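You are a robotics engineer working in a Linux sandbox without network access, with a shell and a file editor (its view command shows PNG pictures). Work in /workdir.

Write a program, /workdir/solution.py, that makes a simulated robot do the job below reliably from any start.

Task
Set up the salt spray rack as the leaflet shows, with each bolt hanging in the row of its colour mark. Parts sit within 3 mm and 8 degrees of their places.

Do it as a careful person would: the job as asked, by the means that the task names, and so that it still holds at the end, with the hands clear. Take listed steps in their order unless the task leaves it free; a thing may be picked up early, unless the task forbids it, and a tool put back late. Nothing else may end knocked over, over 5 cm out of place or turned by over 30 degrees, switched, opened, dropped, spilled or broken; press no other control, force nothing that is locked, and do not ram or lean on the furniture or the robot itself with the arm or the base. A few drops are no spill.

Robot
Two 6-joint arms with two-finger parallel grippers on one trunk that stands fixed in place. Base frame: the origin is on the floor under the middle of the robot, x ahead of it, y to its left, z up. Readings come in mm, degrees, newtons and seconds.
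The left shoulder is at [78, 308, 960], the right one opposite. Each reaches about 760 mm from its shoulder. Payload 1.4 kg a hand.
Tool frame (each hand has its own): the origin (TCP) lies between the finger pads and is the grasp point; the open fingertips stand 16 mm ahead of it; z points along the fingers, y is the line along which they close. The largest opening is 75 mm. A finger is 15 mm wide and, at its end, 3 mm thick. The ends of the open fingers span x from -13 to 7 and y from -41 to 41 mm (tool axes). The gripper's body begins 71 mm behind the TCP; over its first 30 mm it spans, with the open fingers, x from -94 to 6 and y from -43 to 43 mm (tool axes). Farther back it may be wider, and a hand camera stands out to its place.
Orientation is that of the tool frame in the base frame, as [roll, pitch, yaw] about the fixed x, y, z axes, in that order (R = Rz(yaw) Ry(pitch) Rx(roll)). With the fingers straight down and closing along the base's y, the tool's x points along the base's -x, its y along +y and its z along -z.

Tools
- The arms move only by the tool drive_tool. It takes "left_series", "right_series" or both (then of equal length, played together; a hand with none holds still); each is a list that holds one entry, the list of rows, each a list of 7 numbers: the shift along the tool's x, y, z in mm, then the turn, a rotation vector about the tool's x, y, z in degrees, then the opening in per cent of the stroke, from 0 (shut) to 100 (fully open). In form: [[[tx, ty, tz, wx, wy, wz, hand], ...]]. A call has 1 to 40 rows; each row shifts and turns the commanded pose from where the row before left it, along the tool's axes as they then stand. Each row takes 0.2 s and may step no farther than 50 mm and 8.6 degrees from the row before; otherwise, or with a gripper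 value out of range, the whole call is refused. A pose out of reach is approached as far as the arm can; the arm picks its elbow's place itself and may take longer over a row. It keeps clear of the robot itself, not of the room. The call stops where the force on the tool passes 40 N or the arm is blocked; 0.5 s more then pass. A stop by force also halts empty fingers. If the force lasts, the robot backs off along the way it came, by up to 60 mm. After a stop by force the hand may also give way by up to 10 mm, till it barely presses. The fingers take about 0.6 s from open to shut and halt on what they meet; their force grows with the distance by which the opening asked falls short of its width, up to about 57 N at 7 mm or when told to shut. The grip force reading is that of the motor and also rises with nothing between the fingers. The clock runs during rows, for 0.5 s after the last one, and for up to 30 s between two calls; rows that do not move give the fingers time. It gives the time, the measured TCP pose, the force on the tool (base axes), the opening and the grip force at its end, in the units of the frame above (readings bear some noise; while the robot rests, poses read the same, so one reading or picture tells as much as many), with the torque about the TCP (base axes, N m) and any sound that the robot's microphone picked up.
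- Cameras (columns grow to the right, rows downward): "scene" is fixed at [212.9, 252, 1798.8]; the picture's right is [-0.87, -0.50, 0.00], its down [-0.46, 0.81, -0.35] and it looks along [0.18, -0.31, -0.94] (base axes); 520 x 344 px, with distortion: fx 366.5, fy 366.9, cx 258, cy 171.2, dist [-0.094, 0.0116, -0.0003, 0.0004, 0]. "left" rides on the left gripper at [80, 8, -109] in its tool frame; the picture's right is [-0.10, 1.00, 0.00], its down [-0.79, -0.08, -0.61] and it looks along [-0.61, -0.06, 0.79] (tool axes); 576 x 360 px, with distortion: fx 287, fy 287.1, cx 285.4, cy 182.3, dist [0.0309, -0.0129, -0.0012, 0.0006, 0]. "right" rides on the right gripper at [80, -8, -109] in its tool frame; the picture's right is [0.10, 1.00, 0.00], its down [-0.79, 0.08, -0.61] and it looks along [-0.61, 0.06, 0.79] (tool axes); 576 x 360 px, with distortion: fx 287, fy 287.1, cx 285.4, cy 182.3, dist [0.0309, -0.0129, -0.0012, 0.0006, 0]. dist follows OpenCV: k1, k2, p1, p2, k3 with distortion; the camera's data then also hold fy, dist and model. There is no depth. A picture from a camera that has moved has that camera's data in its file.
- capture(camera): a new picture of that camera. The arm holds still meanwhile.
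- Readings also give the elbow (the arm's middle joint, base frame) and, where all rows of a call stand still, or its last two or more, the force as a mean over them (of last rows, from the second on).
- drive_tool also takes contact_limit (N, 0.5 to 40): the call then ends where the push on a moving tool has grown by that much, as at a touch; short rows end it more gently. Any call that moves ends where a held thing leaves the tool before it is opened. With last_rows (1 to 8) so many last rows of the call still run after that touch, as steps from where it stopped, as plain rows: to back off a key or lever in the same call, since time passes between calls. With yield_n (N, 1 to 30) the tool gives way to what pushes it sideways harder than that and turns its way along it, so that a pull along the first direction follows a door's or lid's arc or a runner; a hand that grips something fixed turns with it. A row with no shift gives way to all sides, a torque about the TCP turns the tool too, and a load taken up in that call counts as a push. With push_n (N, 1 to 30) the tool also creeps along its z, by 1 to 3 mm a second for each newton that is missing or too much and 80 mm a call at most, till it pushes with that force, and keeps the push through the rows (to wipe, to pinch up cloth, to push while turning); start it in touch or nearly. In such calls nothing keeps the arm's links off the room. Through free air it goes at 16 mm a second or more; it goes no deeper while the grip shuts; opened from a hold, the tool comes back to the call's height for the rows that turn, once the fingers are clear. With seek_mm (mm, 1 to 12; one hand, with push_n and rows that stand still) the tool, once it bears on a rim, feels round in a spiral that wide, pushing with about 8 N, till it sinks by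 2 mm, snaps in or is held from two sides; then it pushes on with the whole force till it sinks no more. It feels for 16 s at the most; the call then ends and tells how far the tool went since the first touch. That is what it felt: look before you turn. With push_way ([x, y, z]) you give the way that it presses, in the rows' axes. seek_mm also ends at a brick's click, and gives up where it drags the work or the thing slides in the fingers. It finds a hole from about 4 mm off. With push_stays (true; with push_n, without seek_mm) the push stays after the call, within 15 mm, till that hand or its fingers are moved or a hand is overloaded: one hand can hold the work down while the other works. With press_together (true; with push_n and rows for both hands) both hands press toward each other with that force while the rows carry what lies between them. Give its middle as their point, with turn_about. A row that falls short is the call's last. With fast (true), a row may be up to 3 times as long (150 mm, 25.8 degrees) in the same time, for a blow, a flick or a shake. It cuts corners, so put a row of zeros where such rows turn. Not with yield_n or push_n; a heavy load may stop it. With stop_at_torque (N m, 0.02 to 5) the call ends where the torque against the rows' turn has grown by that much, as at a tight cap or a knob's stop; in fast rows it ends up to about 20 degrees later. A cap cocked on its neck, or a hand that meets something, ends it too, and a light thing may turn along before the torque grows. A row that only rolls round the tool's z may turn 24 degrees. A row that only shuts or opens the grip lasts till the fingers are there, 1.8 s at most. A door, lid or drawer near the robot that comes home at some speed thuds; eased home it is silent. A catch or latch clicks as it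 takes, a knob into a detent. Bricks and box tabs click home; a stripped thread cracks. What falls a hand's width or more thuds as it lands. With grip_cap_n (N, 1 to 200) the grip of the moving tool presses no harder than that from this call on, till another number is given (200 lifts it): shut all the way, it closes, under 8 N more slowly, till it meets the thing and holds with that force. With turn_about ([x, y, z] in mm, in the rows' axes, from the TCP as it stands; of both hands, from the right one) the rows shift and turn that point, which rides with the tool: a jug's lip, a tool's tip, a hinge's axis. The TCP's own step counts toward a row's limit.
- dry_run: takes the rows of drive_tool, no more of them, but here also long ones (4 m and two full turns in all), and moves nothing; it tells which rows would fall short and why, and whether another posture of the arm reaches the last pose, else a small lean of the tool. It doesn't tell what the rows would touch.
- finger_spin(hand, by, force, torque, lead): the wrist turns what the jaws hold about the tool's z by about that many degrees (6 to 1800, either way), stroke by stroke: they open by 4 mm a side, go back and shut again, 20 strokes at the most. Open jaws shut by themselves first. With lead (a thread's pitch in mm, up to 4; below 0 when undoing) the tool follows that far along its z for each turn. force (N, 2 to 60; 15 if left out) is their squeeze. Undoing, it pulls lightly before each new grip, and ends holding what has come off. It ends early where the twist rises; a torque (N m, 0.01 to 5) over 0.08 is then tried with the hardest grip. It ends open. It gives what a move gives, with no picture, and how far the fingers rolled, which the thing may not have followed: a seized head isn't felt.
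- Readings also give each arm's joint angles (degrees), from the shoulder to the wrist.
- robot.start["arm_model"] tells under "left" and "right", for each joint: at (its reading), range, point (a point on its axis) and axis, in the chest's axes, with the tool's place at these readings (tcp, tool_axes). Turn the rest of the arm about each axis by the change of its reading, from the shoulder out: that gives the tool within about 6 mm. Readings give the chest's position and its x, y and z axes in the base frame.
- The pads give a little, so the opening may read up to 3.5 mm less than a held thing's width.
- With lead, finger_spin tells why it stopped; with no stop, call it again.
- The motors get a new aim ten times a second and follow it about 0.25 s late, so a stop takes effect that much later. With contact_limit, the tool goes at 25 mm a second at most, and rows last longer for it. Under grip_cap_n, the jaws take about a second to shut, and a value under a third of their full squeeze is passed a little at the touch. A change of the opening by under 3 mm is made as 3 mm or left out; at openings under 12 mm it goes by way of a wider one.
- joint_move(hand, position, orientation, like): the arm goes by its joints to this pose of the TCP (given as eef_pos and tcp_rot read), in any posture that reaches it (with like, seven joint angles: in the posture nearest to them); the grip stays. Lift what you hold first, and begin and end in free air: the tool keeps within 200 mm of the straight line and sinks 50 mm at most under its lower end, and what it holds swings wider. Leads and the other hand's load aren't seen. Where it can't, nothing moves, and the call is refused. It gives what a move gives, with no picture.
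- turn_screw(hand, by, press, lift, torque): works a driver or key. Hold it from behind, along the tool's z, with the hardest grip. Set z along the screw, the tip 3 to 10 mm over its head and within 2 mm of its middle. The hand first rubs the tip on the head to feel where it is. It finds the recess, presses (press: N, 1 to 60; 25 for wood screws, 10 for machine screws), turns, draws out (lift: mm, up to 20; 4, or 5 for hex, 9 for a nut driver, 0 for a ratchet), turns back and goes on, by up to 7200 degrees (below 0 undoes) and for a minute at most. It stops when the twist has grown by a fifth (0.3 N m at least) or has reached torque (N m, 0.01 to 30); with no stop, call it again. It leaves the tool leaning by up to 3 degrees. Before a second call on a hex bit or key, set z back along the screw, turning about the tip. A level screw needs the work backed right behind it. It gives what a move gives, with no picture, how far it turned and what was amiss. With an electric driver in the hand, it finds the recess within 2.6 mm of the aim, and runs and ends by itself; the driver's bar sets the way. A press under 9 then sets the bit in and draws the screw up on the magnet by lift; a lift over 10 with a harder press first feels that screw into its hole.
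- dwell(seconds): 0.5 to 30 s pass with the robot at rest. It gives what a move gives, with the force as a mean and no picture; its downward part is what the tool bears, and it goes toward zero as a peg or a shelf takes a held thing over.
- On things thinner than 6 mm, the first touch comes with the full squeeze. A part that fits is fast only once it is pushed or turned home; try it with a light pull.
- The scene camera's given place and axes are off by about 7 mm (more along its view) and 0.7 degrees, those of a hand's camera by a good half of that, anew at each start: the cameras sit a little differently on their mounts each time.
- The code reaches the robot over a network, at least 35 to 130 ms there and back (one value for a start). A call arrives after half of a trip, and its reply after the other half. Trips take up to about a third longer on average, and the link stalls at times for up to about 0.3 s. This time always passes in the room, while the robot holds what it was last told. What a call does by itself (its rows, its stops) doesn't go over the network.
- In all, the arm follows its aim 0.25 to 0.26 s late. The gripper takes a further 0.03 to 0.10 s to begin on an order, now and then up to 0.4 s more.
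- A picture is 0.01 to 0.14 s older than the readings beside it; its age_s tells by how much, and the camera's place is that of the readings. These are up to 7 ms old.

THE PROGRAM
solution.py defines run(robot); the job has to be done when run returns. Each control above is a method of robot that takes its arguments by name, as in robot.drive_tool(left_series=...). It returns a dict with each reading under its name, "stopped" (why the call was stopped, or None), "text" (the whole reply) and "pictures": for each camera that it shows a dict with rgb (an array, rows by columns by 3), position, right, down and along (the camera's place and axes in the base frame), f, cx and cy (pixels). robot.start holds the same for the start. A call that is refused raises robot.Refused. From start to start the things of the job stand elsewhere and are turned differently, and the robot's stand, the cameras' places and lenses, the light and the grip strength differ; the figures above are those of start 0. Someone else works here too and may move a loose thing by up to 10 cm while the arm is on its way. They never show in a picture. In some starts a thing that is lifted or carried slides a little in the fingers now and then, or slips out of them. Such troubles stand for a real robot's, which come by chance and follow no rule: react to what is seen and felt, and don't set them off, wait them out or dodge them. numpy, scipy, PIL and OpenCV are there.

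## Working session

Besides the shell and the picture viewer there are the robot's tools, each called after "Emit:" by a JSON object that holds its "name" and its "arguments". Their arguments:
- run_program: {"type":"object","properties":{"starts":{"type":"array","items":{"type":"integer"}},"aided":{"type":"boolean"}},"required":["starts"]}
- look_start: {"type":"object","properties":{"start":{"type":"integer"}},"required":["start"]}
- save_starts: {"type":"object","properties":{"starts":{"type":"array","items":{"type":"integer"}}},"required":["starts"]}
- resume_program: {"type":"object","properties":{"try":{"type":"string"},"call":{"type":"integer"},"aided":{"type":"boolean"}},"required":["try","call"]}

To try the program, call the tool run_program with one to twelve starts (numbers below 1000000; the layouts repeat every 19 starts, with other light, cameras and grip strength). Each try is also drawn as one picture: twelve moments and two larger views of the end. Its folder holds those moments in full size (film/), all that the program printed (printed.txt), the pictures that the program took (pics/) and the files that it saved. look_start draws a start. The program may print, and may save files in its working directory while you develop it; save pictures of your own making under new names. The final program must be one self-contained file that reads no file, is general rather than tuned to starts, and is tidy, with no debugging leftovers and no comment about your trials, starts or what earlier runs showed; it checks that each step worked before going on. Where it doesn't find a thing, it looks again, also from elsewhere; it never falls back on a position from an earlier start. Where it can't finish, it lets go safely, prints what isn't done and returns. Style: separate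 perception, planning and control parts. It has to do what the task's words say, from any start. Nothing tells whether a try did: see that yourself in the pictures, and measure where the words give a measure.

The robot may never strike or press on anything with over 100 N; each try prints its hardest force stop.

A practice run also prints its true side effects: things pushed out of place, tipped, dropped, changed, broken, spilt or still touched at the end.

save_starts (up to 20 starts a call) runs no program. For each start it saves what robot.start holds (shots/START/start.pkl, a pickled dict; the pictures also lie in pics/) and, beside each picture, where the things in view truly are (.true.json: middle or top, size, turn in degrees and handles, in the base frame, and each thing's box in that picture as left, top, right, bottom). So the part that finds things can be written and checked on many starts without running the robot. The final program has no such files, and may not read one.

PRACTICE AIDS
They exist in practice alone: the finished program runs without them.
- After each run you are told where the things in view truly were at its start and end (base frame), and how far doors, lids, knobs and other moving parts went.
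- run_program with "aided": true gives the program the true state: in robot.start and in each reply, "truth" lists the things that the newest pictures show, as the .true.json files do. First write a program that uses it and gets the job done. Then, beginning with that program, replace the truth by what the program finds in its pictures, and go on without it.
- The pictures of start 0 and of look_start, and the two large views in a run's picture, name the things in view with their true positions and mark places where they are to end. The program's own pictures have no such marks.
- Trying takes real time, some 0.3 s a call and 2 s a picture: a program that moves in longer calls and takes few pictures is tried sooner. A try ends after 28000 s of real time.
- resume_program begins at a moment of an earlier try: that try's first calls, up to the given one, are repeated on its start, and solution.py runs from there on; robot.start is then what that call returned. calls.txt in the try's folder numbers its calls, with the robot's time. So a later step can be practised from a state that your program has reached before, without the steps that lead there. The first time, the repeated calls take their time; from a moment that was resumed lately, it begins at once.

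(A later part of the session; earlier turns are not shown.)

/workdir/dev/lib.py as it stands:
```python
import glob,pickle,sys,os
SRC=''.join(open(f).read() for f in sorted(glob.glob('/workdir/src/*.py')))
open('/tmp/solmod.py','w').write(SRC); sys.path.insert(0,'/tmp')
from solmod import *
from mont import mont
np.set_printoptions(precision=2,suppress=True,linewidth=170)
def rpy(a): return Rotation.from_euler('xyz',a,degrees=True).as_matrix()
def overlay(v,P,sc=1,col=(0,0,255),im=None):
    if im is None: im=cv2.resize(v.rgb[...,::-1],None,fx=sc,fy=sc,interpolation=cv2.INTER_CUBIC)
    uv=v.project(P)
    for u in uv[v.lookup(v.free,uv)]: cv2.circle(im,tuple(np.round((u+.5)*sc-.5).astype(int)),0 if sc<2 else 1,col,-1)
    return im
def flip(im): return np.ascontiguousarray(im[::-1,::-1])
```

```bash
cd /workdir; sed -n 382,600p runs/023_start140/log.txt | cut -c1-200
```

```text
STEP a yellow bolt (-34, 47.0, 781.7) try 3
  hop 14.8 take 5.3 direct 14.8 arm -1 width 26.8 at 55.0 tilt 11 skew 0 goal
    look 97 r t 495.5 0.65 578 [ 0.1  -0.12 -0.29 -0.13 -0.03 -0.05]
    arrive [ 1.65  2.01 -0.07  0.13 -0.12  0.33]
    refit bolt 0.75 18 [-0.05 -0.26 -0.02  0.18 -0.08 -0.24]
    at grip [-0.42  0.4  -1.04] [0.3  0.31 0.03]
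    gripped 23.4 51.0
    look 98 r t 500.4 0.77 334 [ 0.27 -0.12 -0.5  -0.12 -0.03 -0.04]
    reach [-2.01 -0.56  2.23 -0.12  0.16  0.  ]
    look 99 r t 501.9 0.73 484 [-0.02  0.52 -0.2   0.03 -0.05  0.03]
    reach [-0.19  0.19  0.09 -0.   -0.    0.1 ]
    look 100 r t 505.4 0.73 483 [-0.12  0.26  0.04 -0.01 -0.05  0.07]
    look 101 r t 511.0 0.63 415 [ 0.59  0.02 -0.27  0.02 -0.1  -0.04]
    inspect SLID 0.24 0.67 41 44 5.1 [ 0.09 -0.02  0.04  0.01  0.03  0.01] [ 5.19 -1.5   2.19  1.84  4.61  0.31]
    look 102 r t 514.9 0.63 421 [-0.1  -0.13  0.08 -0.02  0.   -0.03]
    inspect SLID 0.59 0.67 44 49 3.1 [ 0.02 -0.07  0.02  0.03  0.    0.02] [ 4.46 -0.29  0.64  0.16  4.32  0.11]
    look 103 r t 518.2 0.65 374 [ 0.1  -0.39 -0.21 -0.02 -0.02 -0.09]
    inspect  0.49 0.56 49 47 1.1 [-0.05 -0.06 -0.01  0.04 -0.03  0.  ] [-2.2  -0.23  0.83  0.31 -1.53  0.02]
    refit base 0.75 271 [-0.24  0.22  0.    0.01  0.01  0.03]
    hover 0.0 [-2.19  0.81 37.7   0.03  0.5   0.17]
    lower 22.0 [ 1.2   0.64 27.2   0.03 -0.07 -0.02] [2.5, -0.2, 5.0]
    lower 14.2 [ 1.3   0.58 26.7   0.03 -0.07 -0.07] [3.0, 0.6, 9.6]
    look 104 r t 522.1 0.64 353 [-0.72  0.22  0.52  0.03  0.08  0.08]
    inspect  0.53 0.71 49 38 2.7 [ 1.95 -0.33  0.13  0.12  0.82 -0.  ] [-4.36  0.01  4.15  0.12 -2.71  0.07]
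      seen 0 [-1.46  0.51 29.08 -0.05  0.83  0.05]
    lower 22.0 [ 1.53 -0.79 29.43 -0.17 -0.64 -0.05] [0.3, 0.5, 6.8]
    lower 16.4 [ 1.44 -0.01 29.13 -0.17 -0.64  0.05] [-2.4, 0.9, 8.5]
    look 105 r t 526.4 0.64 359 [-0.11 -0.39  0.29  0.02  0.01 -0.08]
    inspect SLID 0.49 0.66 49 39 2.7 [-0.02  0.03  0.   -0.02 -0.02 -0.  ] [-6.4   0.3   3.95 -0.02 -3.62 -0.03]
      seen 1 [ 7.7   0.06 25.47 -0.13 -4.26 -0.14]
    lower 22.0 [-1.32  0.6  25.52  0.1   0.93  0.09] [2.6, 0.2, 3.2]
    lower 12.5 [-0.29 -0.37 24.4   0.1   0.74 -0.11] [2.9, -0.1, 10.4]
    look 106 r t 531.7 0.63 385 [-0.43 -0.02  0.3  -0.03  0.09  0.06]
    inspect  0.64 0.65 39 39 0.5 [ 1.26  0.26  0.18 -0.42  0.27  0.34] [-0.55  0.45  2.85 -0.46  0.2   0.18]
      seen 2 [-2.11 -0.17 26.65  0.46  1.11 -0.45]
    lower 22.0 [ 0.56 -0.81 27.64 -0.14  0.42  0.31] [1.1, 0.2, 4.9]
    lower 14.6 [ 0.38 -0.06 27.13 -0.14  0.42  0.35] [-0.3, 0.8, 9.3]
    look 107 r t 536.7 0.63 374 [ 0.08 -0.44  0.03 -0.12 -0.02 -0.03]
    inspect  0.61 0.69 47 38 1.9 [ 2.16 -0.9   0.23  0.58  1.13  0.23] [-3.16 -0.16  4.94  0.22 -0.97 -0.06]
      seen 3 [-1.68 -1.56 29.06 -0.86  1.53  0.54]
    lower 22.0 [ 1.52  1.83 29.58 -0.16 -0.04  0.11] [2.4, -1.4, 7.4]
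    lower 16.6 [ 1.56  1.56 29.38  0.56 -0.04 -0.08] [4.3, 0.2, 10.0]
    look 108 r t 541.2 0.63 375 [-0.13  0.63  0.1   0.12  0.01  0.01]
    inspect SLID 0.5 0.64 47 40 1.3 [-0.04 -0.03 -0.01  0.02 -0.02  0.01] [-3.76  0.43  3.46 -0.16 -1.43 -0.11]
      seen 4 [ 5.    2.95 25.87  0.84 -1.46  0.16]
    lower 22.0 [-1.21 -0.51 25.32  0.02  0.59 -0.23] [1.8, -0.2, 4.4]
    lower 12.3 [-1.   -0.66 24.71  0.02  0.49  0.02] [4.2, 0.4, 9.3]
    look 109 r t 546.2 0.63 385 [-0.12  0.07  0.1   0.03  0.04  0.  ]
    inspect  0.66 0.67 39 39 0.6 [ 1.26  0.39  0.18 -0.55  0.26  0.16] [-0.87  0.72  3.06 -0.68 -0.   -0.13]
      seen 5 [-2.43 -0.15 26.75  0.59  0.79 -0.28]
    lower 22.0 [ 0.13 -0.37 27.53 -0.22  0.1  -0.08] [-0.1, -0.2, 5.3]
    lower 14.5 [ 0.34 -0.01 27.02 -0.32  0.1   0.12] [3.3, -1.9, 9.3]
    look 110 r t 550.8 0.64 365 [-0.14 -0.38  0.06 -0.09  0.01 -0.01]
    inspect  0.61 0.64 47 46 0.3 [ 2.02 -0.99  0.21  0.68  0.98  0.3 ] [ 1.65 -0.83  1.58  0.63  1.41  0.31]
      seen 6 [-1.84 -1.49 29.   -1.12  1.1   0.1 ]
    lower 22.0 [ 1.76  0.34 29.55 -0.39 -0.18  0.22] [3.8, 0.3, 7.2]
    lower 16.6 [ 1.61  0.29 29.55  0.22 -0.29 -0.11] [3.9, 0.1, 8.6]
    look 111 r t 555.7 0.64 370 [ 0.06  0.2  -0.12  0.05  0.01  0.01]
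    inspect SLID 0.52 0.67 47 39 1.3 [-0.02  0.   -0.    0.   -0.01  0.  ] [-3.8   0.61  3.68 -0.19 -1.38 -0.21]
      seen 7 [ 5.26  1.35 25.59  0.48 -1.66  0.3 ]
    lower 22.0 [ 0.95  1.26 25.66  0.05  0.39 -0.12] [1.7, 0.5, 4.2]
    lower 12.7 [ 1.47 -0.09 24.65 -0.05  0.29 -0.17] [3.3, -0.5, 9.4]
    look 112 r t 560.5 0.64 378 [-0.2   0.09  0.36  0.09  0.03 -0.04]
    inspect  0.58 0.63 39 38 0.8 [ 1.13 -0.24  0.15  0.01  0.13  0.19] [-1.38  0.29  3.23 -0.3  -0.35 -0.04]
      seen 8 [ 0.11 -0.12 26.95  0.01  0.45 -0.6 ]
    lower 22.0 [-3.09  0.   27.07 -0.19  0.23  0.09] [-1.1, -0.9, 5.3]
    lower 14.1 [-3.01 -0.39 26.36 -0.17  0.24  0.29] [-2.5, -0.3, 8.7]
    look 113 r t 565.2 0.63 377 [ 0.17 -0.16  0.2  -0.06 -0.04  0.02]
    inspect  0.65 0.7 45 39 0.7 [ 0.45  0.39  0.1  -0.52 -0.49  0.17] [-2.32  0.92  4.94 -0.79 -0.24 -0.09]
      seen 9 [-3.25 -0.23 28.52  0.27 -0.28  0.27]
    lower 22.0 [ 2.12 -1.12 29.93 -0.04  0.01  0.06] [1.5, -1.1, 7.3]
    lower 16.9 [ 2.39 -0.21 29.43 -0.05  0.01  0.24] [2.3, 0.1, 9.7]
    look 114 r t 569.9 0.63 367 [-0.22 -0.33 -0.01  0.    0.04 -0.09]
    inspect  0.51 0.64 45 40 0.6 [ 0.01 -0.08  0.01  0.04 -0.    0.01] [-2.32 -0.05  3.93  0.17  0.08  0.  ]
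      seen 10 [ 2.12 -0.62 29.4  -0.09  0.04  0.35]
    lower 22.0 [ 1.7   2.05 29.79 -0.01  0.24 -0.13] [2.1, -1.7, 6.3]
    lower 16.8 [ 1.9   1.43 29.37 -0.21  0.15 -0.11] [5.0, -0.3, 9.2]
    look 115 r t 574.3 0.64 356 [-0.04  0.35  0.07  0.05  0.01  0.11]
    inspect  0.56 0.66 45 39 0.6 [-0.01 -0.09  0.01  0.06 -0.01  0.01] [-2.04 -0.15  2.88  0.27 -0.26  0.26]
      seen 11 [ 1.85  1.74 29.42 -0.22  0.15  0.  ]
    lower 22.0 [-3.03  0.49 29.13 -0.22 -0.05 -0.05] [-0.1, -0.4, 6.6]
    lower 16.1 [-2.7   0.36 28.53  0.09 -0.06 -0.28] [1.1, 0.9, 10.4]
    look 116 r t 579.0 0.62 375 [-0.17  0.31  0.23  0.05  0.01  0.  ]
    inspect  0.64 0.72 45 38 1.0 [-0.03 -0.02  0.    0.02 -0.02  0.01] [-3.19  0.62  3.86 -0.39 -0.66 -0.05]
      seen 12 [-2.85  0.7  28.75  0.11 -0.07 -0.27]
    lower 22.0 [ 2.05 -1.32 29.77 -0.1   0.11  0.15] [3.5, 0.9, 7.4]
    lower 16.8 [ 2.16 -1.11 29.48 -0.    0.11  0.04] [5.8, 0.5, 10.1]
    look 117 r t 583.6 0.65 364 [-0.03 -0.34 -0.12 -0.09  0.01  0.02]
    inspect  0.56 0.66 45 40 0.5 [ 0.01 -0.03  0.01  0.01  0.01  0.01] [-2.09  0.17  3.77 -0.    0.22  0.09]
      seen 13 [ 2.1  -1.58 29.34 -0.11  0.13  0.06]
    lower 22.0 [-0.92  1.6  29.32 -0.12  0.32 -0.1 ] [2.2, -1.4, 6.4]
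    lower 16.3 [-0.76  2.62 29.11 -0.13  0.22  0.06] [5.5, -0.1, 9.9]
    look 118 r t 588.3 0.62 364 [ 0.06 -0.94 -0.23 -0.11 -0.01 -0.16]
    inspect  0.59 0.67 45 39 0.3 [ 0.05 -0.    0.02  0.    0.04  0.  ] [-1.06  0.13  1.97 -0.03  0.14  0.21]
      seen 14 [-0.73  1.55 28.86 -0.24  0.25 -0.1 ]
    lower 22.0 [-1.7  -3.46 28.91 -0.16 -0.05  0.01] [1.7, 0.9, 6.9]
    lower 15.9 [-1.79 -2.48 28.41 -0.16 -0.05  0.21] [-0.5, 0.1, 8.9]
    look 119 r t 593.0 0.63 375 [ 0.09  0.22  0.49  0.09 -0.04 -0.01]
    inspect  0.61 0.66 45 39 0.9 [ 0.55  0.29  0.11 -0.41  0.19  0.29] [-2.46  0.16  4.06 -0.01 -0.31  0.16]
      seen 15 [-2.22 -1.87 29.61  0.31  0.11 -0.12]
the bolt does not go into its place
    reach [ 0.33 -1.07  2.28  0.1   0.07 -0.13]
    look 120 r t 596.6 0.61 406 [ 0.85 -0.88 -0.69 -0.09 -0.13 -0.12]
    inspect SLID 0.52 0.59 45 50 3.9 [-0.27 -0.03 -0.03 -0.07 -0.13  0.13] [ 5.24  0.2   0.3  -0.15  4.87  0.07]
    look 121 r t 601.0 0.58 246 [-0.17  0.64 -0.3   0.09  0.08  0.1 ]
    inspect SLID 0.34 0.52 50 45 4.1 [ 0.   -0.05  0.    0.03 -0.    0.  ] [-7.73 -0.62  2.59  0.82 -5.48  0.28]
    look 122 r t 605.0 0.56 299 [ 0.71 -0.12 -0.11 -0.03 -0.14  0.01]
    inspect  0.53 0.55 45 45 0.5 [ 0.02  0.04  0.01 -0.03  0.01 -0.  ] [-1.68  0.53  2.96 -0.39  0.15  0.01]
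    refit base 0.64 244 [-0.17  0.18 -0.06  0.01  0.    0.03]
    hover 0.0 [ 0.31  1.09 40.56  0.04  0.04  0.3 ]
    lower 22.0 [-0.36 -0.23 25.99  0.05 -0.14 -0.13] [0.2, 1.0, 3.3]
    lower 13.0 [ 0.44  0.07 25.29  0.05 -0.34 -0.03] [4.7, 0.1, 8.2]
    look 123 r t 608.9 0.57 277 [-1.   -0.07  0.82  0.02  0.17 -0.04]
    inspect  0.62 0.64 44 39 0.5 [ 1.13  0.27  0.19 -0.46  0.18 -0.03] [ 0.57  0.49  2.08 -0.56  0.73 -0.16]
      seen 0 [-1.9   0.29 28.03  0.52  0.02 -0.07]
    lower 22.0 [ 1.56 -0.7  28.85 -0.14 -0.37 -0.42] [2.5, -1.1, 4.5]
    lower 15.9 [ 1.88 -0.33 28.53 -0.04 -0.48 -0.1 ] [6.9, -0.2, 8.6]
    look 124 r t 613.2 0.57 248 [-0.27 -0.27  0.14 -0.03  0.05  0.03]
    inspect SLID 0.49 0.56 45 49 2.3 [ 0.01 -0.08  0.03  0.04  0.    0.01] [ 3.13 -0.92  0.55  0.71  3.09  0.26]
      seen 1 [-1.62 -1.54 28.35 -0.79  2.67 -0.17]
    lower 22.0 [ 2.11  1.54 28.69 -0.02 -0.92  0.4 ] [4.1, 0.4, 5.3]
    lower 15.7 [ 2.15  1.19 28.3   0.47 -0.92 -0.15] [6.1, 0.4, 10.0]
    look 125 r t 618.1 0.56 262 [-0.15  0.14  0.29  0.05  0.03  0.  ]
    inspect  0.51 0.6 49 40 1.5 [-0.19 -0.3   0.05  0.19 -0.62 -0.02] [-4.27  0.48  3.64 -0.28 -2.32 -0.22]
      seen 2 [ 2.15  1.1  29.5   0.33 -1.52  0.05]
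    lower 22.0 [ 1.6   0.26 29.78  0.18 -0.25 -0.06] [3.9, -1.6, 5.5]
    lower 16.8 [ 1.62  0.25 29.45  0.08 -0.45  0.05] [5.6, -2.6, 8.8]
    look 126 r t 622.6 0.57 264 [-0.08 -0.15 -0.01 -0.    0.02 -0.05]
    inspect  0.47 0.58 50 42 1.0 [-0.02 -0.11  0.19  0.05 -0.01  0.  ] [-3.18  0.27  3.61 -0.12 -0.95 -0.12]
      seen 3 [ 1.52 -0.   29.25  0.02 -0.44 -0.03]
    lower 22.0 [-1.13  0.1  29.23  0.12 -0.45  0.  ] [0.7, -0.5, 4.5]
    lower 16.4 [-1.13  0.18 28.72  0.02 -0.45  0.01] [-0.2, -1.5, 7.3]
    look 127 r t 627.1 0.56 267 [ 0.24 -0.18  0.23 -0.02 -0.05  0.05]
    inspect  0.46 0.54 50 40 0.9 [ 0.09 -0.1   0.58  0.01  0.09  0.01] [-2.86  0.4   4.46 -0.22 -0.3  -0.26]
      seen 4 [-0.94 -0.1  28.37 -0.02 -0.41  0.04]
    lower 22.0 [ 1.38 -0.55 29.12  0.09 -0.02  0.13] [0.7, -0.3, 3.4]
    lower 16.7 [ 1.6  -0.71 28.57 -0.11 -0.32  0.2 ] [5.3, -1.0, 7.3]
    look 128 r t 631.8 0.56 264 [-0.27  0.25  0.07  0.05  0.06 -0.02]
    inspect SLID 0.31 0.46 44 46 3.9 [-0.03 -0.21  1.72  0.02  0.03  0.01] [ 4.62 -0.74  3.94  0.56  5.45 -0.4 ]
      seen 5 [-3.5  -1.   24.85 -0.62  5.17  0.79]
    lower 22.0 [ 1.72  2.78 32.17  0.15 -1.48  0.07] [-0.1, 0.7, 0.6]
    lower 18.0 [-2.08  2.43 24.57  0.14 -0.9  -0.38] [2.7, 0.6, 5.1]
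    lower 13.2 [-2.16  2.96 24.17  0.15 -1.   -0.33] [1.5, 0.5, 6.6]
    look 129 r t 638.8 0.58 239 [-0.08 -0.21  0.02 -0.01  0.01 -0.04]
    inspect  0.27 0.27 47 47 0.0 [ 0.32 -1.84  5.44  0.65 -0.05  0.62] [ 0.32 -1.84  5.44  0.65 -0.05  0.62]
      seen 6 [-2.26  2.73 26.19  0.14 -0.98 -0.97]
    lower 22.0 [ 2.09 -1.93 31.33  0.2  -1.    0.34] [0.2, 0.8, 0.6]
    lower 18.0 [ 0.52 -1.12 26.32  0.08 -0.91  0.09] [2.2, -0.9, 6.3]
    lower 14.0 [ 0.83 -1.54 26.22  0.19 -1.01  0.04] [0.6, -0.7, 6.1]
    look 130 r t 645.0 0.56 254 [-0.18 -0.04  0.06 -0.02  0.04 -0.  ]
    inspect  0.16 0.16 47 47 0.0 [ 0.29 -0.04  5.4  -0.43 -0.42  0.92] [ 0.29 -0.04  5.4  -0.43 -0.42  0.92]
      seen 7 [ 0.61 -1.6  27.69  0.17 -0.97  0.04]
    lower 22.0 [ 4.71 -1.02 32.46  0.13 -0.79  0.53] [0.4, -0.2, 0.4]
    lower 18.0 [ 3.67  0.12 27.94  0.21 -0.99  0.09] [1.4, -1.8, 7.4]
    lower 14.0 [ 3.67 -0.19 27.73  0.11 -0.99  0.08] [3.6, -0.7, 8.3]
    look 131 r t 651.8 0.56 244 [-0.08 -0.17  0.17 -0.04  0.    0.01]
    inspect  0.11 0.11 47 47 0.0 [ 0.37 -0.59  5.39 -0.02 -0.02  0.  ] [ 0.37 -0.59  5.39 -0.02 -0.02  0.  ]
      seen 8 [ 3.59 -0.4  27.91  0.07 -0.99  0.09]
    lower 22.0 [-0.7   2.47 31.72  0.17 -0.4   0.44] [-0.1, -0.6, 1.1]
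    lower 18.0 [-1.62  2.4  28.    0.06 -0.4   0.21] [4.0, 0.5, 5.8]
    lower 14.0 [-1.69  2.45 27.59  0.27 -0.6   0.12] [2.3, 0.6, 9.0]
    look 132 r t 658.6 0.57 261 [-0.12 -0.05  0.16 -0.04  0.02 -0.01]
    inspect  0.13 0.13 47 47 0.0 [ 0.36 -0.7   5.39  0.05 -0.03  0.  ] [ 0.36 -0.7   5.39  0.05 -0.03  0.  ]
      seen 9 [-1.83  2.36 27.75  0.23 -0.59  0.11]
    lower 22.0 [ 2.33 -3.15 31.08  0.07 -0.4   0.15] [-0.1, 0.0, 2.0]
    lower 18.0 [ 2.1  -3.35 27.97  0.27 -0.4   0.  ] [3.8, -0.4, 7.6]
    lower 14.0 [ 2.3  -2.79 27.86  0.17 -0.4   0.1 ] [4.9, -1.4, 8.2]
    look 133 r t 665.0 0.57 247 [-0.26 -0.04  0.09 -0.02  0.04  0.02]
    inspect  0.13 0.13 47 47 0.0 [ 0.36 -0.63  5.39 -0.   -0.02  0.02] [ 0.36 -0.63  5.39 -0.   -0.02  0.02]
      seen 10 [ 1.99 -2.84 27.96  0.15 -0.37  0.12]
    lower 22.0 [ 2.32  3.32 31.31 -0.17 -0.36  0.65] [3.8, 0.3, 2.3]
    lower 18.0 [ 2.29  3.63 28.08 -0.03 -0.36  0.03] [5.3, -0.2, 7.1]
    lower 14.0 [ 2.21  3.16 27.98  0.28 -0.46 -0.21] [4.7, 0.6, 8.1]
    look 134 r t 671.5 0.56 234 [ 0.09  0.57  0.13  0.12 -0.01  0.03]
    inspect  0.08 0.08 47 47 0.0 [ 0.38 -0.61  5.4  -0.   -0.02  0.  ] [ 0.38 -0.61  5.4  -0.   -0.02  0.  ]
      seen 11 [ 2.32  3.87 28.11  0.4  -0.47 -0.19]
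    lower 22.0 [-2.51 -1.95 31.58 -0.13 -0.2   0.28] [-0.6, -0.2, 0.9]
    lower 18.0 [-3.57 -0.42 27.17  0.05 -0.11  0.15] [3.7, 0.1, 5.3]
    lower 14.0 [-3.56 -0.56 26.95 -0.15 -0.21  0.24] [4.7, -0.3, 8.1]
    look 135 r t 678.0 0.55 261 [-0.08 -1.12 -0.17 -0.05  0.02 -0.18]
    inspect  0.13 0.13 47 47 0.0 [ 0.38 -0.59  5.39 -0.02 -0.02  0.  ] [ 0.38 -0.59  5.39 -0.02 -0.02  0.  ]
      seen 12 [-3.67 -1.75 26.78 -0.2  -0.18  0.06]
    lower 22.0 [ 4.11 -1.74 31.3  -0.01 -0.08  0.32] [0.3, -0.4, 1.0]
    lower 18.0 [ 2.68 -1.5  27.99 -0.2  -0.19  0.08] [2.7, -1.4, 7.8]
    lower 14.0 [ 2.76 -1.78 27.87 -0.22 -0.19  0.08] [4.8, -1.7, 9.0]
    look 136 r t 684.5 0.58 247 [-0.06  0.5   0.12  0.05  0.01  0.07]
    inspect  0.13 0.13 47 47 0.0 [ 0.39 -0.57  5.4  -0.03 -0.01  0.  ] [ 0.39 -0.57  5.4  -0.03 -0.01  0.  ]
      seen 13 [ 2.68 -1.22 27.99 -0.17 -0.17  0.15]
    lower 22.0 [ 0.8   3.61 31.9   0.12  0.02  0.61] [1.0, -0.6, -0.2]
    lower 18.0 [ 0.03  3.59 27.87  0.12 -0.28  0.08] [4.1, 0.4, 7.6]
    lower 14.0 [ 0.04  3.21 27.66  0.12 -0.38  0.08] [5.1, 2.0, 8.9]
    look 137 r t 691.2 0.56 239 [-0.07  0.17  0.32 -0.01 -0.01  0.01]
    inspect  0.09 0.09 47 47 0.0 [ 0.38 -0.64  5.4   0.01 -0.02  0.  ] [ 0.38 -0.64  5.4   0.01 -0.02  0.  ]
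      seen 14 [-0.02  3.37 27.98  0.11 -0.4   0.09]
    lower 22.0 [-0.87 -3.07 31.06 -0.06  0.48 -0.07] [-2.5, 1.1, 0.4]
    lower 18.0 [-0.03 -1.68 28.01  0.03  0.08  0.03] [4.2, -0.2, 5.3]
    lower 14.0 [-0.12 -2.97 27.7  -0.06  0.08 -0.07] [4.0, 0.5, 8.5]
    look 138 r t 697.8 0.56 252 [-0.17 -0.01 -0.02  0.02  0.04  0.01]
    inspect  0.09 0.09 47 47 0.0 [ 0.38 -0.6   5.4  -0.02 -0.01  0.01] [ 0.38 -0.6   5.4  -0.02 -0.01  0.01]
      seen 15 [-0.34 -2.96 27.68 -0.04  0.13 -0.06]
the bolt does not go into its place
    reach [-1.59 -1.17  3.08 -0.09  0.   -0.11]
    look 139 r t 702.2 0.55 258 [ 0.5  -1.14 -0.52 -0.12 -0.07 -0.07]
    inspect  0.12 0.12 60 60 0.0 [ 0.5  -1.06  5.67  0.15 -0.33  0.13] [ 0.5  -1.06  5.67  0.15 -0.33  0.13]
    look 140 r t 707.2 0.58 283 [-0.44  0.41  0.17  0.08  0.08  0.02]
    inspect  0.16 0.16 60 60 0.0 [ 0.29 -0.66  5.39  0.03 -0.08 -0.  ] [ 0.29 -0.66  5.39  0.03 -0.08 -0.  ]
    refit base 0.66 199 [-0.18  0.09  0.02  0.01  0.    0.03]
    hover 0.0 [-2.15 -0.47 42.61 -0.08  0.4   0.1 ]
    lower 22.0 [ 0.22 -0.02 31.99  0.01  0.3  -0.29] [0.9, -0.1, 0.8]
    lower 18.0 [-1.34 -0.24 27.39  0.12  0.3  -0.24] [4.4, 0.4, 6.4]
    lower 14.0 [-1.12  0.13 27.16  0.01  0.   -0.14] [2.2, -0.3, 7.3]
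    look 141 r t 713.5 0.58 268 [-0.33 -0.18  0.24 -0.07  0.02 -0.01]
    inspect  0.07 0.07 47 47 0.0 [ 0.36 -0.64  5.4   0.01 -0.02  0.  ] [ 0.36 -0.64  5.4   0.01 -0.02  0.  ]
      seen 0 [-1.47 -0.13 27.4  -0.06  0.02 -0.16]
    lower 22.0 [ 0.41 -0.54 32.75  0.03  0.1  -0.15] [0.4, 0.0, 1.1]
    lower 18.0 [-0.62  0.26 27.73  0.03 -0.    0.05] [3.8, 0.5, 7.1]
    lower 14.0 [-0.71  0.25 27.32  0.03 -0.1  -0.05] [-1.4, -0.5, 5.9]
    look 142 r t 720.2 0.59 268 [ 0.15  0.02  0.27 -0.   -0.05  0.07]
    inspect  0.09 0.09 47 47 0.0 [ 0.37 -0.64  5.4   0.02 -0.03  0.  ] [ 0.37 -0.64  5.4   0.02 -0.03  0.  ]
```

```bash
cd /workdir; sed -n 305,352p runs/023_start130/log.txt | cut -c1-200; echo; sed -n 314,360p runs/023_start142/log.txt | cut -c1-200
```

```text
  hop 8.8 take 6.3 direct 8.8 arm -1 width 24.0 at 55.0 tilt 50 skew 0 goal
    look 70 r t 406.8 0.65 125 [-0.29  0.9   1.44  0.08 -0.08  0.03]
    arrive [ 0.37  0.71  0.53  0.09 -0.27 -0.34]
    refit bolt 0.64 86 [ 0.71  1.34  0.47 -0.24  0.66 -0.48]
    at grip [-1.09 -0.64 -1.62] [-0.24 -0.1  -0.21]
    gripped 23.5 51.0
    look 71 r t 411.8 0.65 53 [ 0.11 -0.32  0.01 -0.    0.01 -0.08]
    inspect  0.58 0.68 66 67 1.0 [-0.25 -0.08  0.36 -0.15 -0.38 -0.08] [ 0.18  0.    0.96 -0.02  2.55 -0.12]
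    reach [ 2.81  0.74 10.75  0.41 -1.4  -0.05]
    reach [ 1.49  0.88  2.12  0.09 -0.42  0.02]
    look 72 r t 414.7 0.77 45 [-0.08 -0.21 -0.32 -0.07  0.02 -0.  ]
    inspect  0.59 0.65 66 67 0.7 [ 0.12 -0.09 -0.12  0.06  0.23 -0.11] [ 0.41 -0.02  0.36 -0.04  2.63 -0.37]
    look 73 r t 420.3 0.56 309 [ 0.3   0.06 -0.2  -0.05  0.02  0.15]
    inspect  0.53 0.62 66 66 2.5 [ 0.02 -0.04  0.05  0.02 -0.03 -0.03] [ 2.47 -0.19 -1.49  0.11  3.15 -0.21]
    refit base 0.69 191 [-0.26  0.08 -0.03  0.   -0.01 -0.17]
    hover 7.0 [ 5.77  7.98 68.59  0.96 -1.16  0.61]
    lower 42 [ 5.84  4.24 50.92  0.83 -0.96 -0.32] [0.6, 1.6, 2.0]
    lower 37.9 [ 8.8   7.57 50.89  1.45 -1.86 -0.23] [-1.0, 1.0, 3.1]
    look 74 r t 425.2 0.51 414 [ 0.12 -0.25  0.46  0.1  -0.01  0.03]
    inspect  0.56 0.62 66 66 2.6 [ 0.01  0.03  0.04 -0.02 -0.03  0.02] [ 2.66 -0.01 -1.79 -0.05  3.19  0.01]
      seen 0 [ 8.96  7.46 51.33  1.58 -1.9  -0.19]
    lower 42 [-0.88 -0.21 43.63 -0.16  0.4   0.02] [-3.9, -3.8, 0.4]
    lower 30.6 [-0.29  0.56 35.4  -0.1   0.19  0.18] [0.3, 0.4, 0.6]
    lower 22.4 [ 0.02  0.5  25.94  0.04  0.09  0.12] [0.5, 0.6, 1.8]
    lower 12.9 [ 0.07  0.68 16.28 -0.23  0.29  0.02] [0.8, 1.2, 0.4]
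    lower 6.0 [-0.4   1.98 11.21 -0.31  0.48  0.25] [3.6, 2.8, 1.0]
    lower 2.0 [1.06 0.84 8.35 0.06 0.13 0.08] [3.3, 5.3, -2.1]
    reach [ -7.62  -3.17 -13.98  -0.01  -0.06   0.23]
    reach [-2.99  0.49 -4.28  0.16 -0.17  0.06]
    look 75 r t 444.9 0.56 336 [ 0.84 -0.37 -0.14 -0.05 -0.03  0.04]
    inspect  0.13 0.13 86 86 0.0 [ 0.2   0.18  0.13 -0.09  0.01  0.16] [ 0.2   0.18  0.13 -0.09  0.01  0.16]
    look 76 r t 451.6 0.69 129 [ 0.12  0.41  0.27  0.05 -0.07  0.05]
    inspect  0.05 0.05 86 86 0.0 [-0.01 -0.   -0.01  0.    0.   -0.  ] [-0.01 -0.   -0.01  0.    0.   -0.  ]
    refit base 0.83 95 [-0.05 -0.03 -0.02  0.    0.    0.03]
    hover 0.0 [ 0.9   0.24 41.62 -0.01  0.22 -0.05]
    lower 22.0 [ 0.12  1.54 21.25  0.22  0.11  0.34] [0.6, 0.3, 2.3]
    lower 8.3 [ 0.16 -0.08  7.39 -0.03  0.03  0.05] [0.4, 0.1, 1.7]
    lower -1.0 [ 0.59  2.23  0.07  0.02 -0.18  0.32] [4.1, -0.3, 0.5]
    look 77 r t 460.9 0.61 189 [-0.08  0.47  0.54  0.1  -0.06 -0.03]
    refit bolt 0.23 58 [ 0.53 -0.07  1.28 -0.11  1.54  0.43]
    look 78 r t 463.5 0.64 248 [ 0.04 -0.19  0.44  0.07 -0.05 -0.08]
    look 79 r t 465.2 0.65 282 [ 0.05  0.32 -0.01 -0.   -0.01  0.01]
    look 80 r t 468.4 0.6 753 [-1.03  0.73 -0.75  0.01  0.19  0.15]
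    refit bolt 0.14 249 [ 0.23  0.6   1.33 -0.47  1.35 -2.54]
the bolt does not show where it was set down
a yellow bolt: a move was stopped: it was out of reach
STEP a yellow bolt (-34, 47.0, 781.7) try 2
    look 81 r t 470.4 0.62 706 [ 0.25  0.38  0.06 -0.01 -0.02 -0.  ]

STEP a zinc bolt (34, 92.0, 781.7) try 3
  hop 10.4 take 5.4 direct 10.4 arm -1 width 27.7 at 55.0 tilt 50 skew 0 goal
  hop 54.2 take 13.1 direct 1004.2 arm -1 width 15.6 at 18.0 tilt 23 skew 0 (array([ 495., -473.,  748.]), array([-0.7 , -0.7 ,  0.09]))
    look 62 r t 335.0 0.7 271 [ 1.06 -0.06  0.38 -0.   -0.11  0.04]
    arrive [-2.93  1.28  0.24  0.12  0.01 -0.02]
    refit bolt 0.7 87 [-0.01 -0.21  0.21 -0.06  0.75 -0.2 ]
    at grip [-2.61  1.05  0.54] [0.18 0.13 0.04]
    at grip [ 0.46 -0.08  0.58] [ 0.02  0.15 -0.08]
    gripped 26.6 54.2
    look 63 r t 342.2 0.66 238 [0.08 0.36 0.14 0.07 0.03 0.09]
    inspect  0.78 0.78 74 74 0.2 [-0.93 -0.07  0.72  0.28 -0.8  -0.08] [-0.68 -0.1  -0.01  0.18 -1.11 -0.17]
    reach [ 5.07 -0.77  4.56  0.13 -0.93 -0.08]
    reach [ 0.84 -0.01  0.08 -0.14 -0.32 -0.05]
    look 64 r t 344.7 0.69 214 [-0.01  0.08  0.13  0.   -0.06  0.04]
    inspect  0.75 0.75 74 74 0.4 [-0.03 -0.01 -0.02  0.03 -0.06 -0.  ] [ 0.6  -0.08 -1.04  0.07 -0.1  -0.  ]
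    look 65 r t 351.0 0.59 174 [-0.15  0.52  0.58 -0.09 -0.08  0.16]
    inspect  0.65 0.65 74 72 2.7 [-0.   -0.   -0.01  0.    0.01  0.01] [ 2.97 -0.25 -2.24  0.06  5.27 -0.19]
    refit base 0.62 91 [-0.2  -0.27  0.08  0.01  0.01  0.04]
    hover 4.3 [-0.67 -1.47 55.43 -0.84  0.34 -0.03]
    lower 42 [-0.54  0.6  42.28 -0.21  0.21  0.06] [0.3, 0.4, 1.0]
    lower 29.3 [-0.58  0.32 28.75 -0.28  0.08  0.1 ] [0.4, -0.3, 1.2]
    lower 15.7 [ 0.48  0.69 16.7  -0.17  0.02  0.07] [0.2, 0.4, 1.0]
    lower 3.7 [ 0.17  1.17  4.56 -0.04 -0.13  0.04] [-1.2, -0.4, 3.2]
    look 66 r t 361.3 0.49 278 [ 0.03  0.3   0.6   0.11 -0.06 -0.02]
    look 67 r t 364.1 0.6 439 [-0.33 -0.3  -0.42 -0.3  -0.09  0.16]
    look 68 r t 366.9 0.57 516 [-0.75  0.21  0.78 -0.15  0.01  0.18]
    look 69 r t 372.1 0.63 1099 [-1.35 -0.5  -1.22 -0.19  0.24 -0.01]
    refit bolt 0.55 191 [ 0.85  1.24  0.17  0.64 -0.96 -0.78]
    placed [0.89 1.39]
STEP a zinc bolt (-34, 92.0, 781.7) try 1
  hop 51.9 take 10.9 direct 1001.0 arm -1 width 15.6 at 18.0 tilt 23 skew 0 (array([ 495., -473.,  748.]), array([-0.7 , -0.7 ,  0.09]))
    look 70 r t 380.7 0.63 312 [ 0.44 -0.34 -0.47  0.18 -0.19 -0.1 ]
    arrive [-2.79 -1.35 -3.68 -0.4   0.8  -0.32]
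    refit bolt 0.62 81 [ 0.58 -0.54  0.   -0.7  -0.02 -0.71]
    at grip [1.12 1.62 1.47] [0.05 0.2  0.22]
    gripped 14.6 53.8
    look 71 r t 385.6 0.57 217 [ 0.03 -0.18 -0.26  0.08 -0.07 -0.04]
    inspect  0.6 0.59 58 57 2.2 [ 0.4   0.35  0.25  0.12  0.64 -0.06] [-0.62 -0.15 -1.75  0.01 -2.23  0.5 ]
    reach [-2.79 -0.05  2.52  0.06  0.21  0.03]
    look 72 r t 387.4 0.6 255 [-0.06  0.37 -0.45  0.11 -0.03 -0.01]
    inspect  0.53 0.62 71 71 1.1 [-0.34 -0.03 -0.34  0.03 -0.6   0.1 ] [-1.05 -0.04 -1.13  0.04 -2.34  0.07]
a zinc bolt: a move was stopped: it was out of reach
STEP a zinc bolt (-34, 92.0, 781.7) try 2
    look 73 r t 397.4 0.71 448 [-0.39  0.24  0.07  0.04  0.08  0.03]
    look 74 r t 399.6 0.6 808 [-0.18 -0.01 -0.1   0.08  0.07 -0.09]
    look 75 r t 403.5 0.63 754 [ 0.33 -0.53  0.5  -0.03 -0.13 -0.05]
    look 76 r t 407.4 0.69 407 [ 0.32 -0.49 -0.67 -0.15 -0.08  0.07]
```

```bash
cd /workdir/dev; cat show.py; python show.py 023_start140 98 101 103 104 105 128 129 134 -f; tail -5 ../runs/023_start140/calls.txt
```

```text
from lib import *
KN={k.name:k for k in KINDS}
def load(run,n):
    d=pickle.load(open(f'/workdir/runs/{run}/v{n:03d}.pkl','rb'))
    v=View(dict(rgb=cv2.imdecode(d['rgb'],1),f=d['focal'][0],fy=d['focal'][1],cx=d['centre'][0],cy=d['centre'][1],right=d['R'][:,0],down=d['R'][:,1],along=d['R'][:,2],position=d['p']))
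    v.mount=Pose(*d['mount']); v.tool=v.pose@v.mount.inv(); v.opening=d['opening']; v.board=Pose(*d['board'])
    v.free&=~v.cover([Body(hand_shape(d['opening']),v.tool)],3)
    v.parts=[Part(KN[n],Pose(R,p)) for n,R,p in d['parts']]
    return v
def crop(v,bodies,centre=None,half=(70,70),sc=4,both=True):
    raw=cv2.resize(v.rgb[...,::-1],None,fx=sc,fy=sc,interpolation=cv2.INTER_CUBIC); im=raw.copy()
    for b in bodies: overlay(v,b.edges(v.pose.p)[0],sc,im=im)
    c=v.project(v.tool(vec(0,0,30)) if centre is None else centre).astype(int)
    c=np.clip(c,half,np.array([576,360])-half)
    cut=lambda a:flip(a[(c[1]-half[1])*sc:(c[1]+half[1])*sc,(c[0]-half[0])*sc:(c[0]+half[0])*sc])
    return np.vstack([cut(raw),cut(im)]) if both else cut(im)
if __name__=='__main__':
    run=sys.argv[1]; ims=[]; full='-f' in sys.argv
    for n in [int(a) for a in sys.argv[2:] if a[0]!='-']:
        v=load(run,n); bodies=v.parts+[Body(base_shape(),v.board)]
        if full:
            im=cv2.resize(v.rgb[...,::-1],None,fx=1.,fy=1.)
            if '-r' not in sys.argv:
                for b in bodies: overlay(v,b.edges(v.pose.p)[0],1,im=im)
            im=flip(im)
        else: im=crop(v,bodies,half=(45,55))
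        cv2.putText(im,str(n),(4,18),0,.6,(0,255,255),2); ims.append(im)
    k=3 if full else 5
    while len(ims)%k and len(ims)>k: ims.append(0*ims[0])
    cv2.imwrite('/workdir/v/a.png',np.vstack([np.hstack(ims[i:i+k]) for i in range(0,len(ims),k)]))
700 1170.9 s drive_tool
701 1171.0 s capture
702 1173.9 s drive_tool
703 1174.0 s capture
704 1178.9 s drive_tool
```

View /workdir/v/a.png

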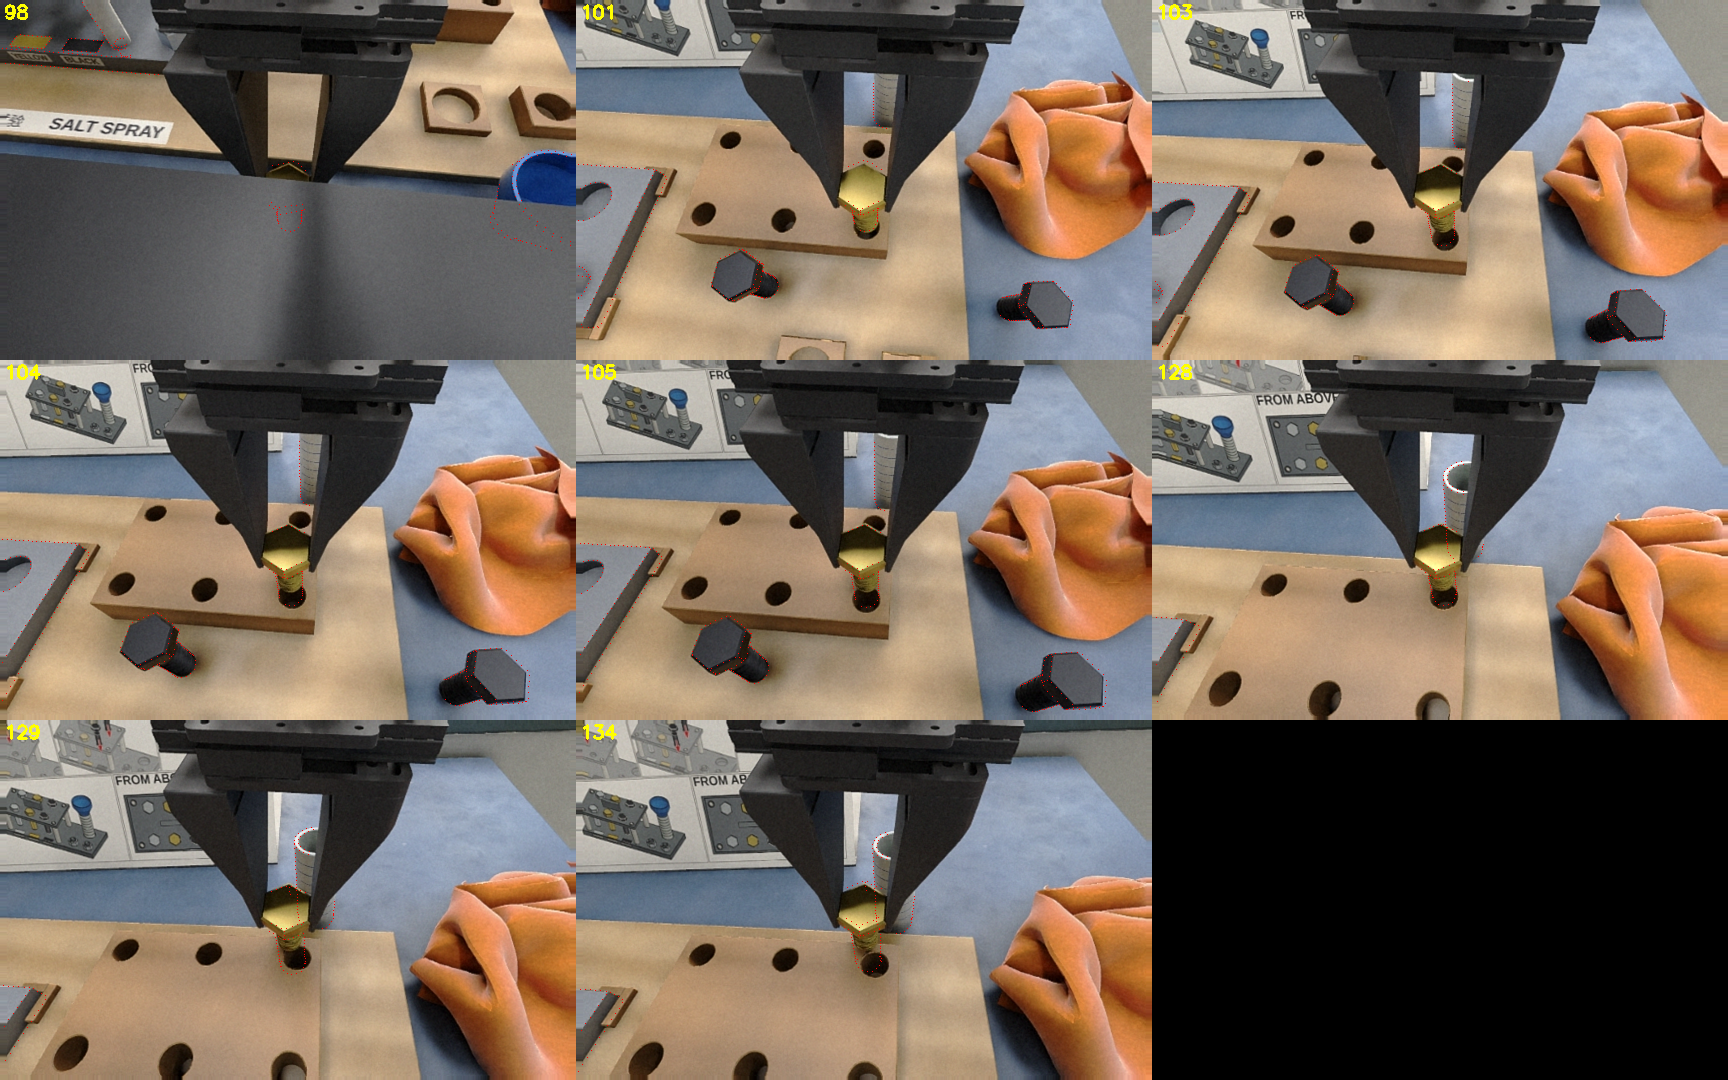

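```bash
cd /workdir/dev; python show.py 023_start140 100 101 103 104 105 106 107 120 122 128
```

```text
(no output)
```

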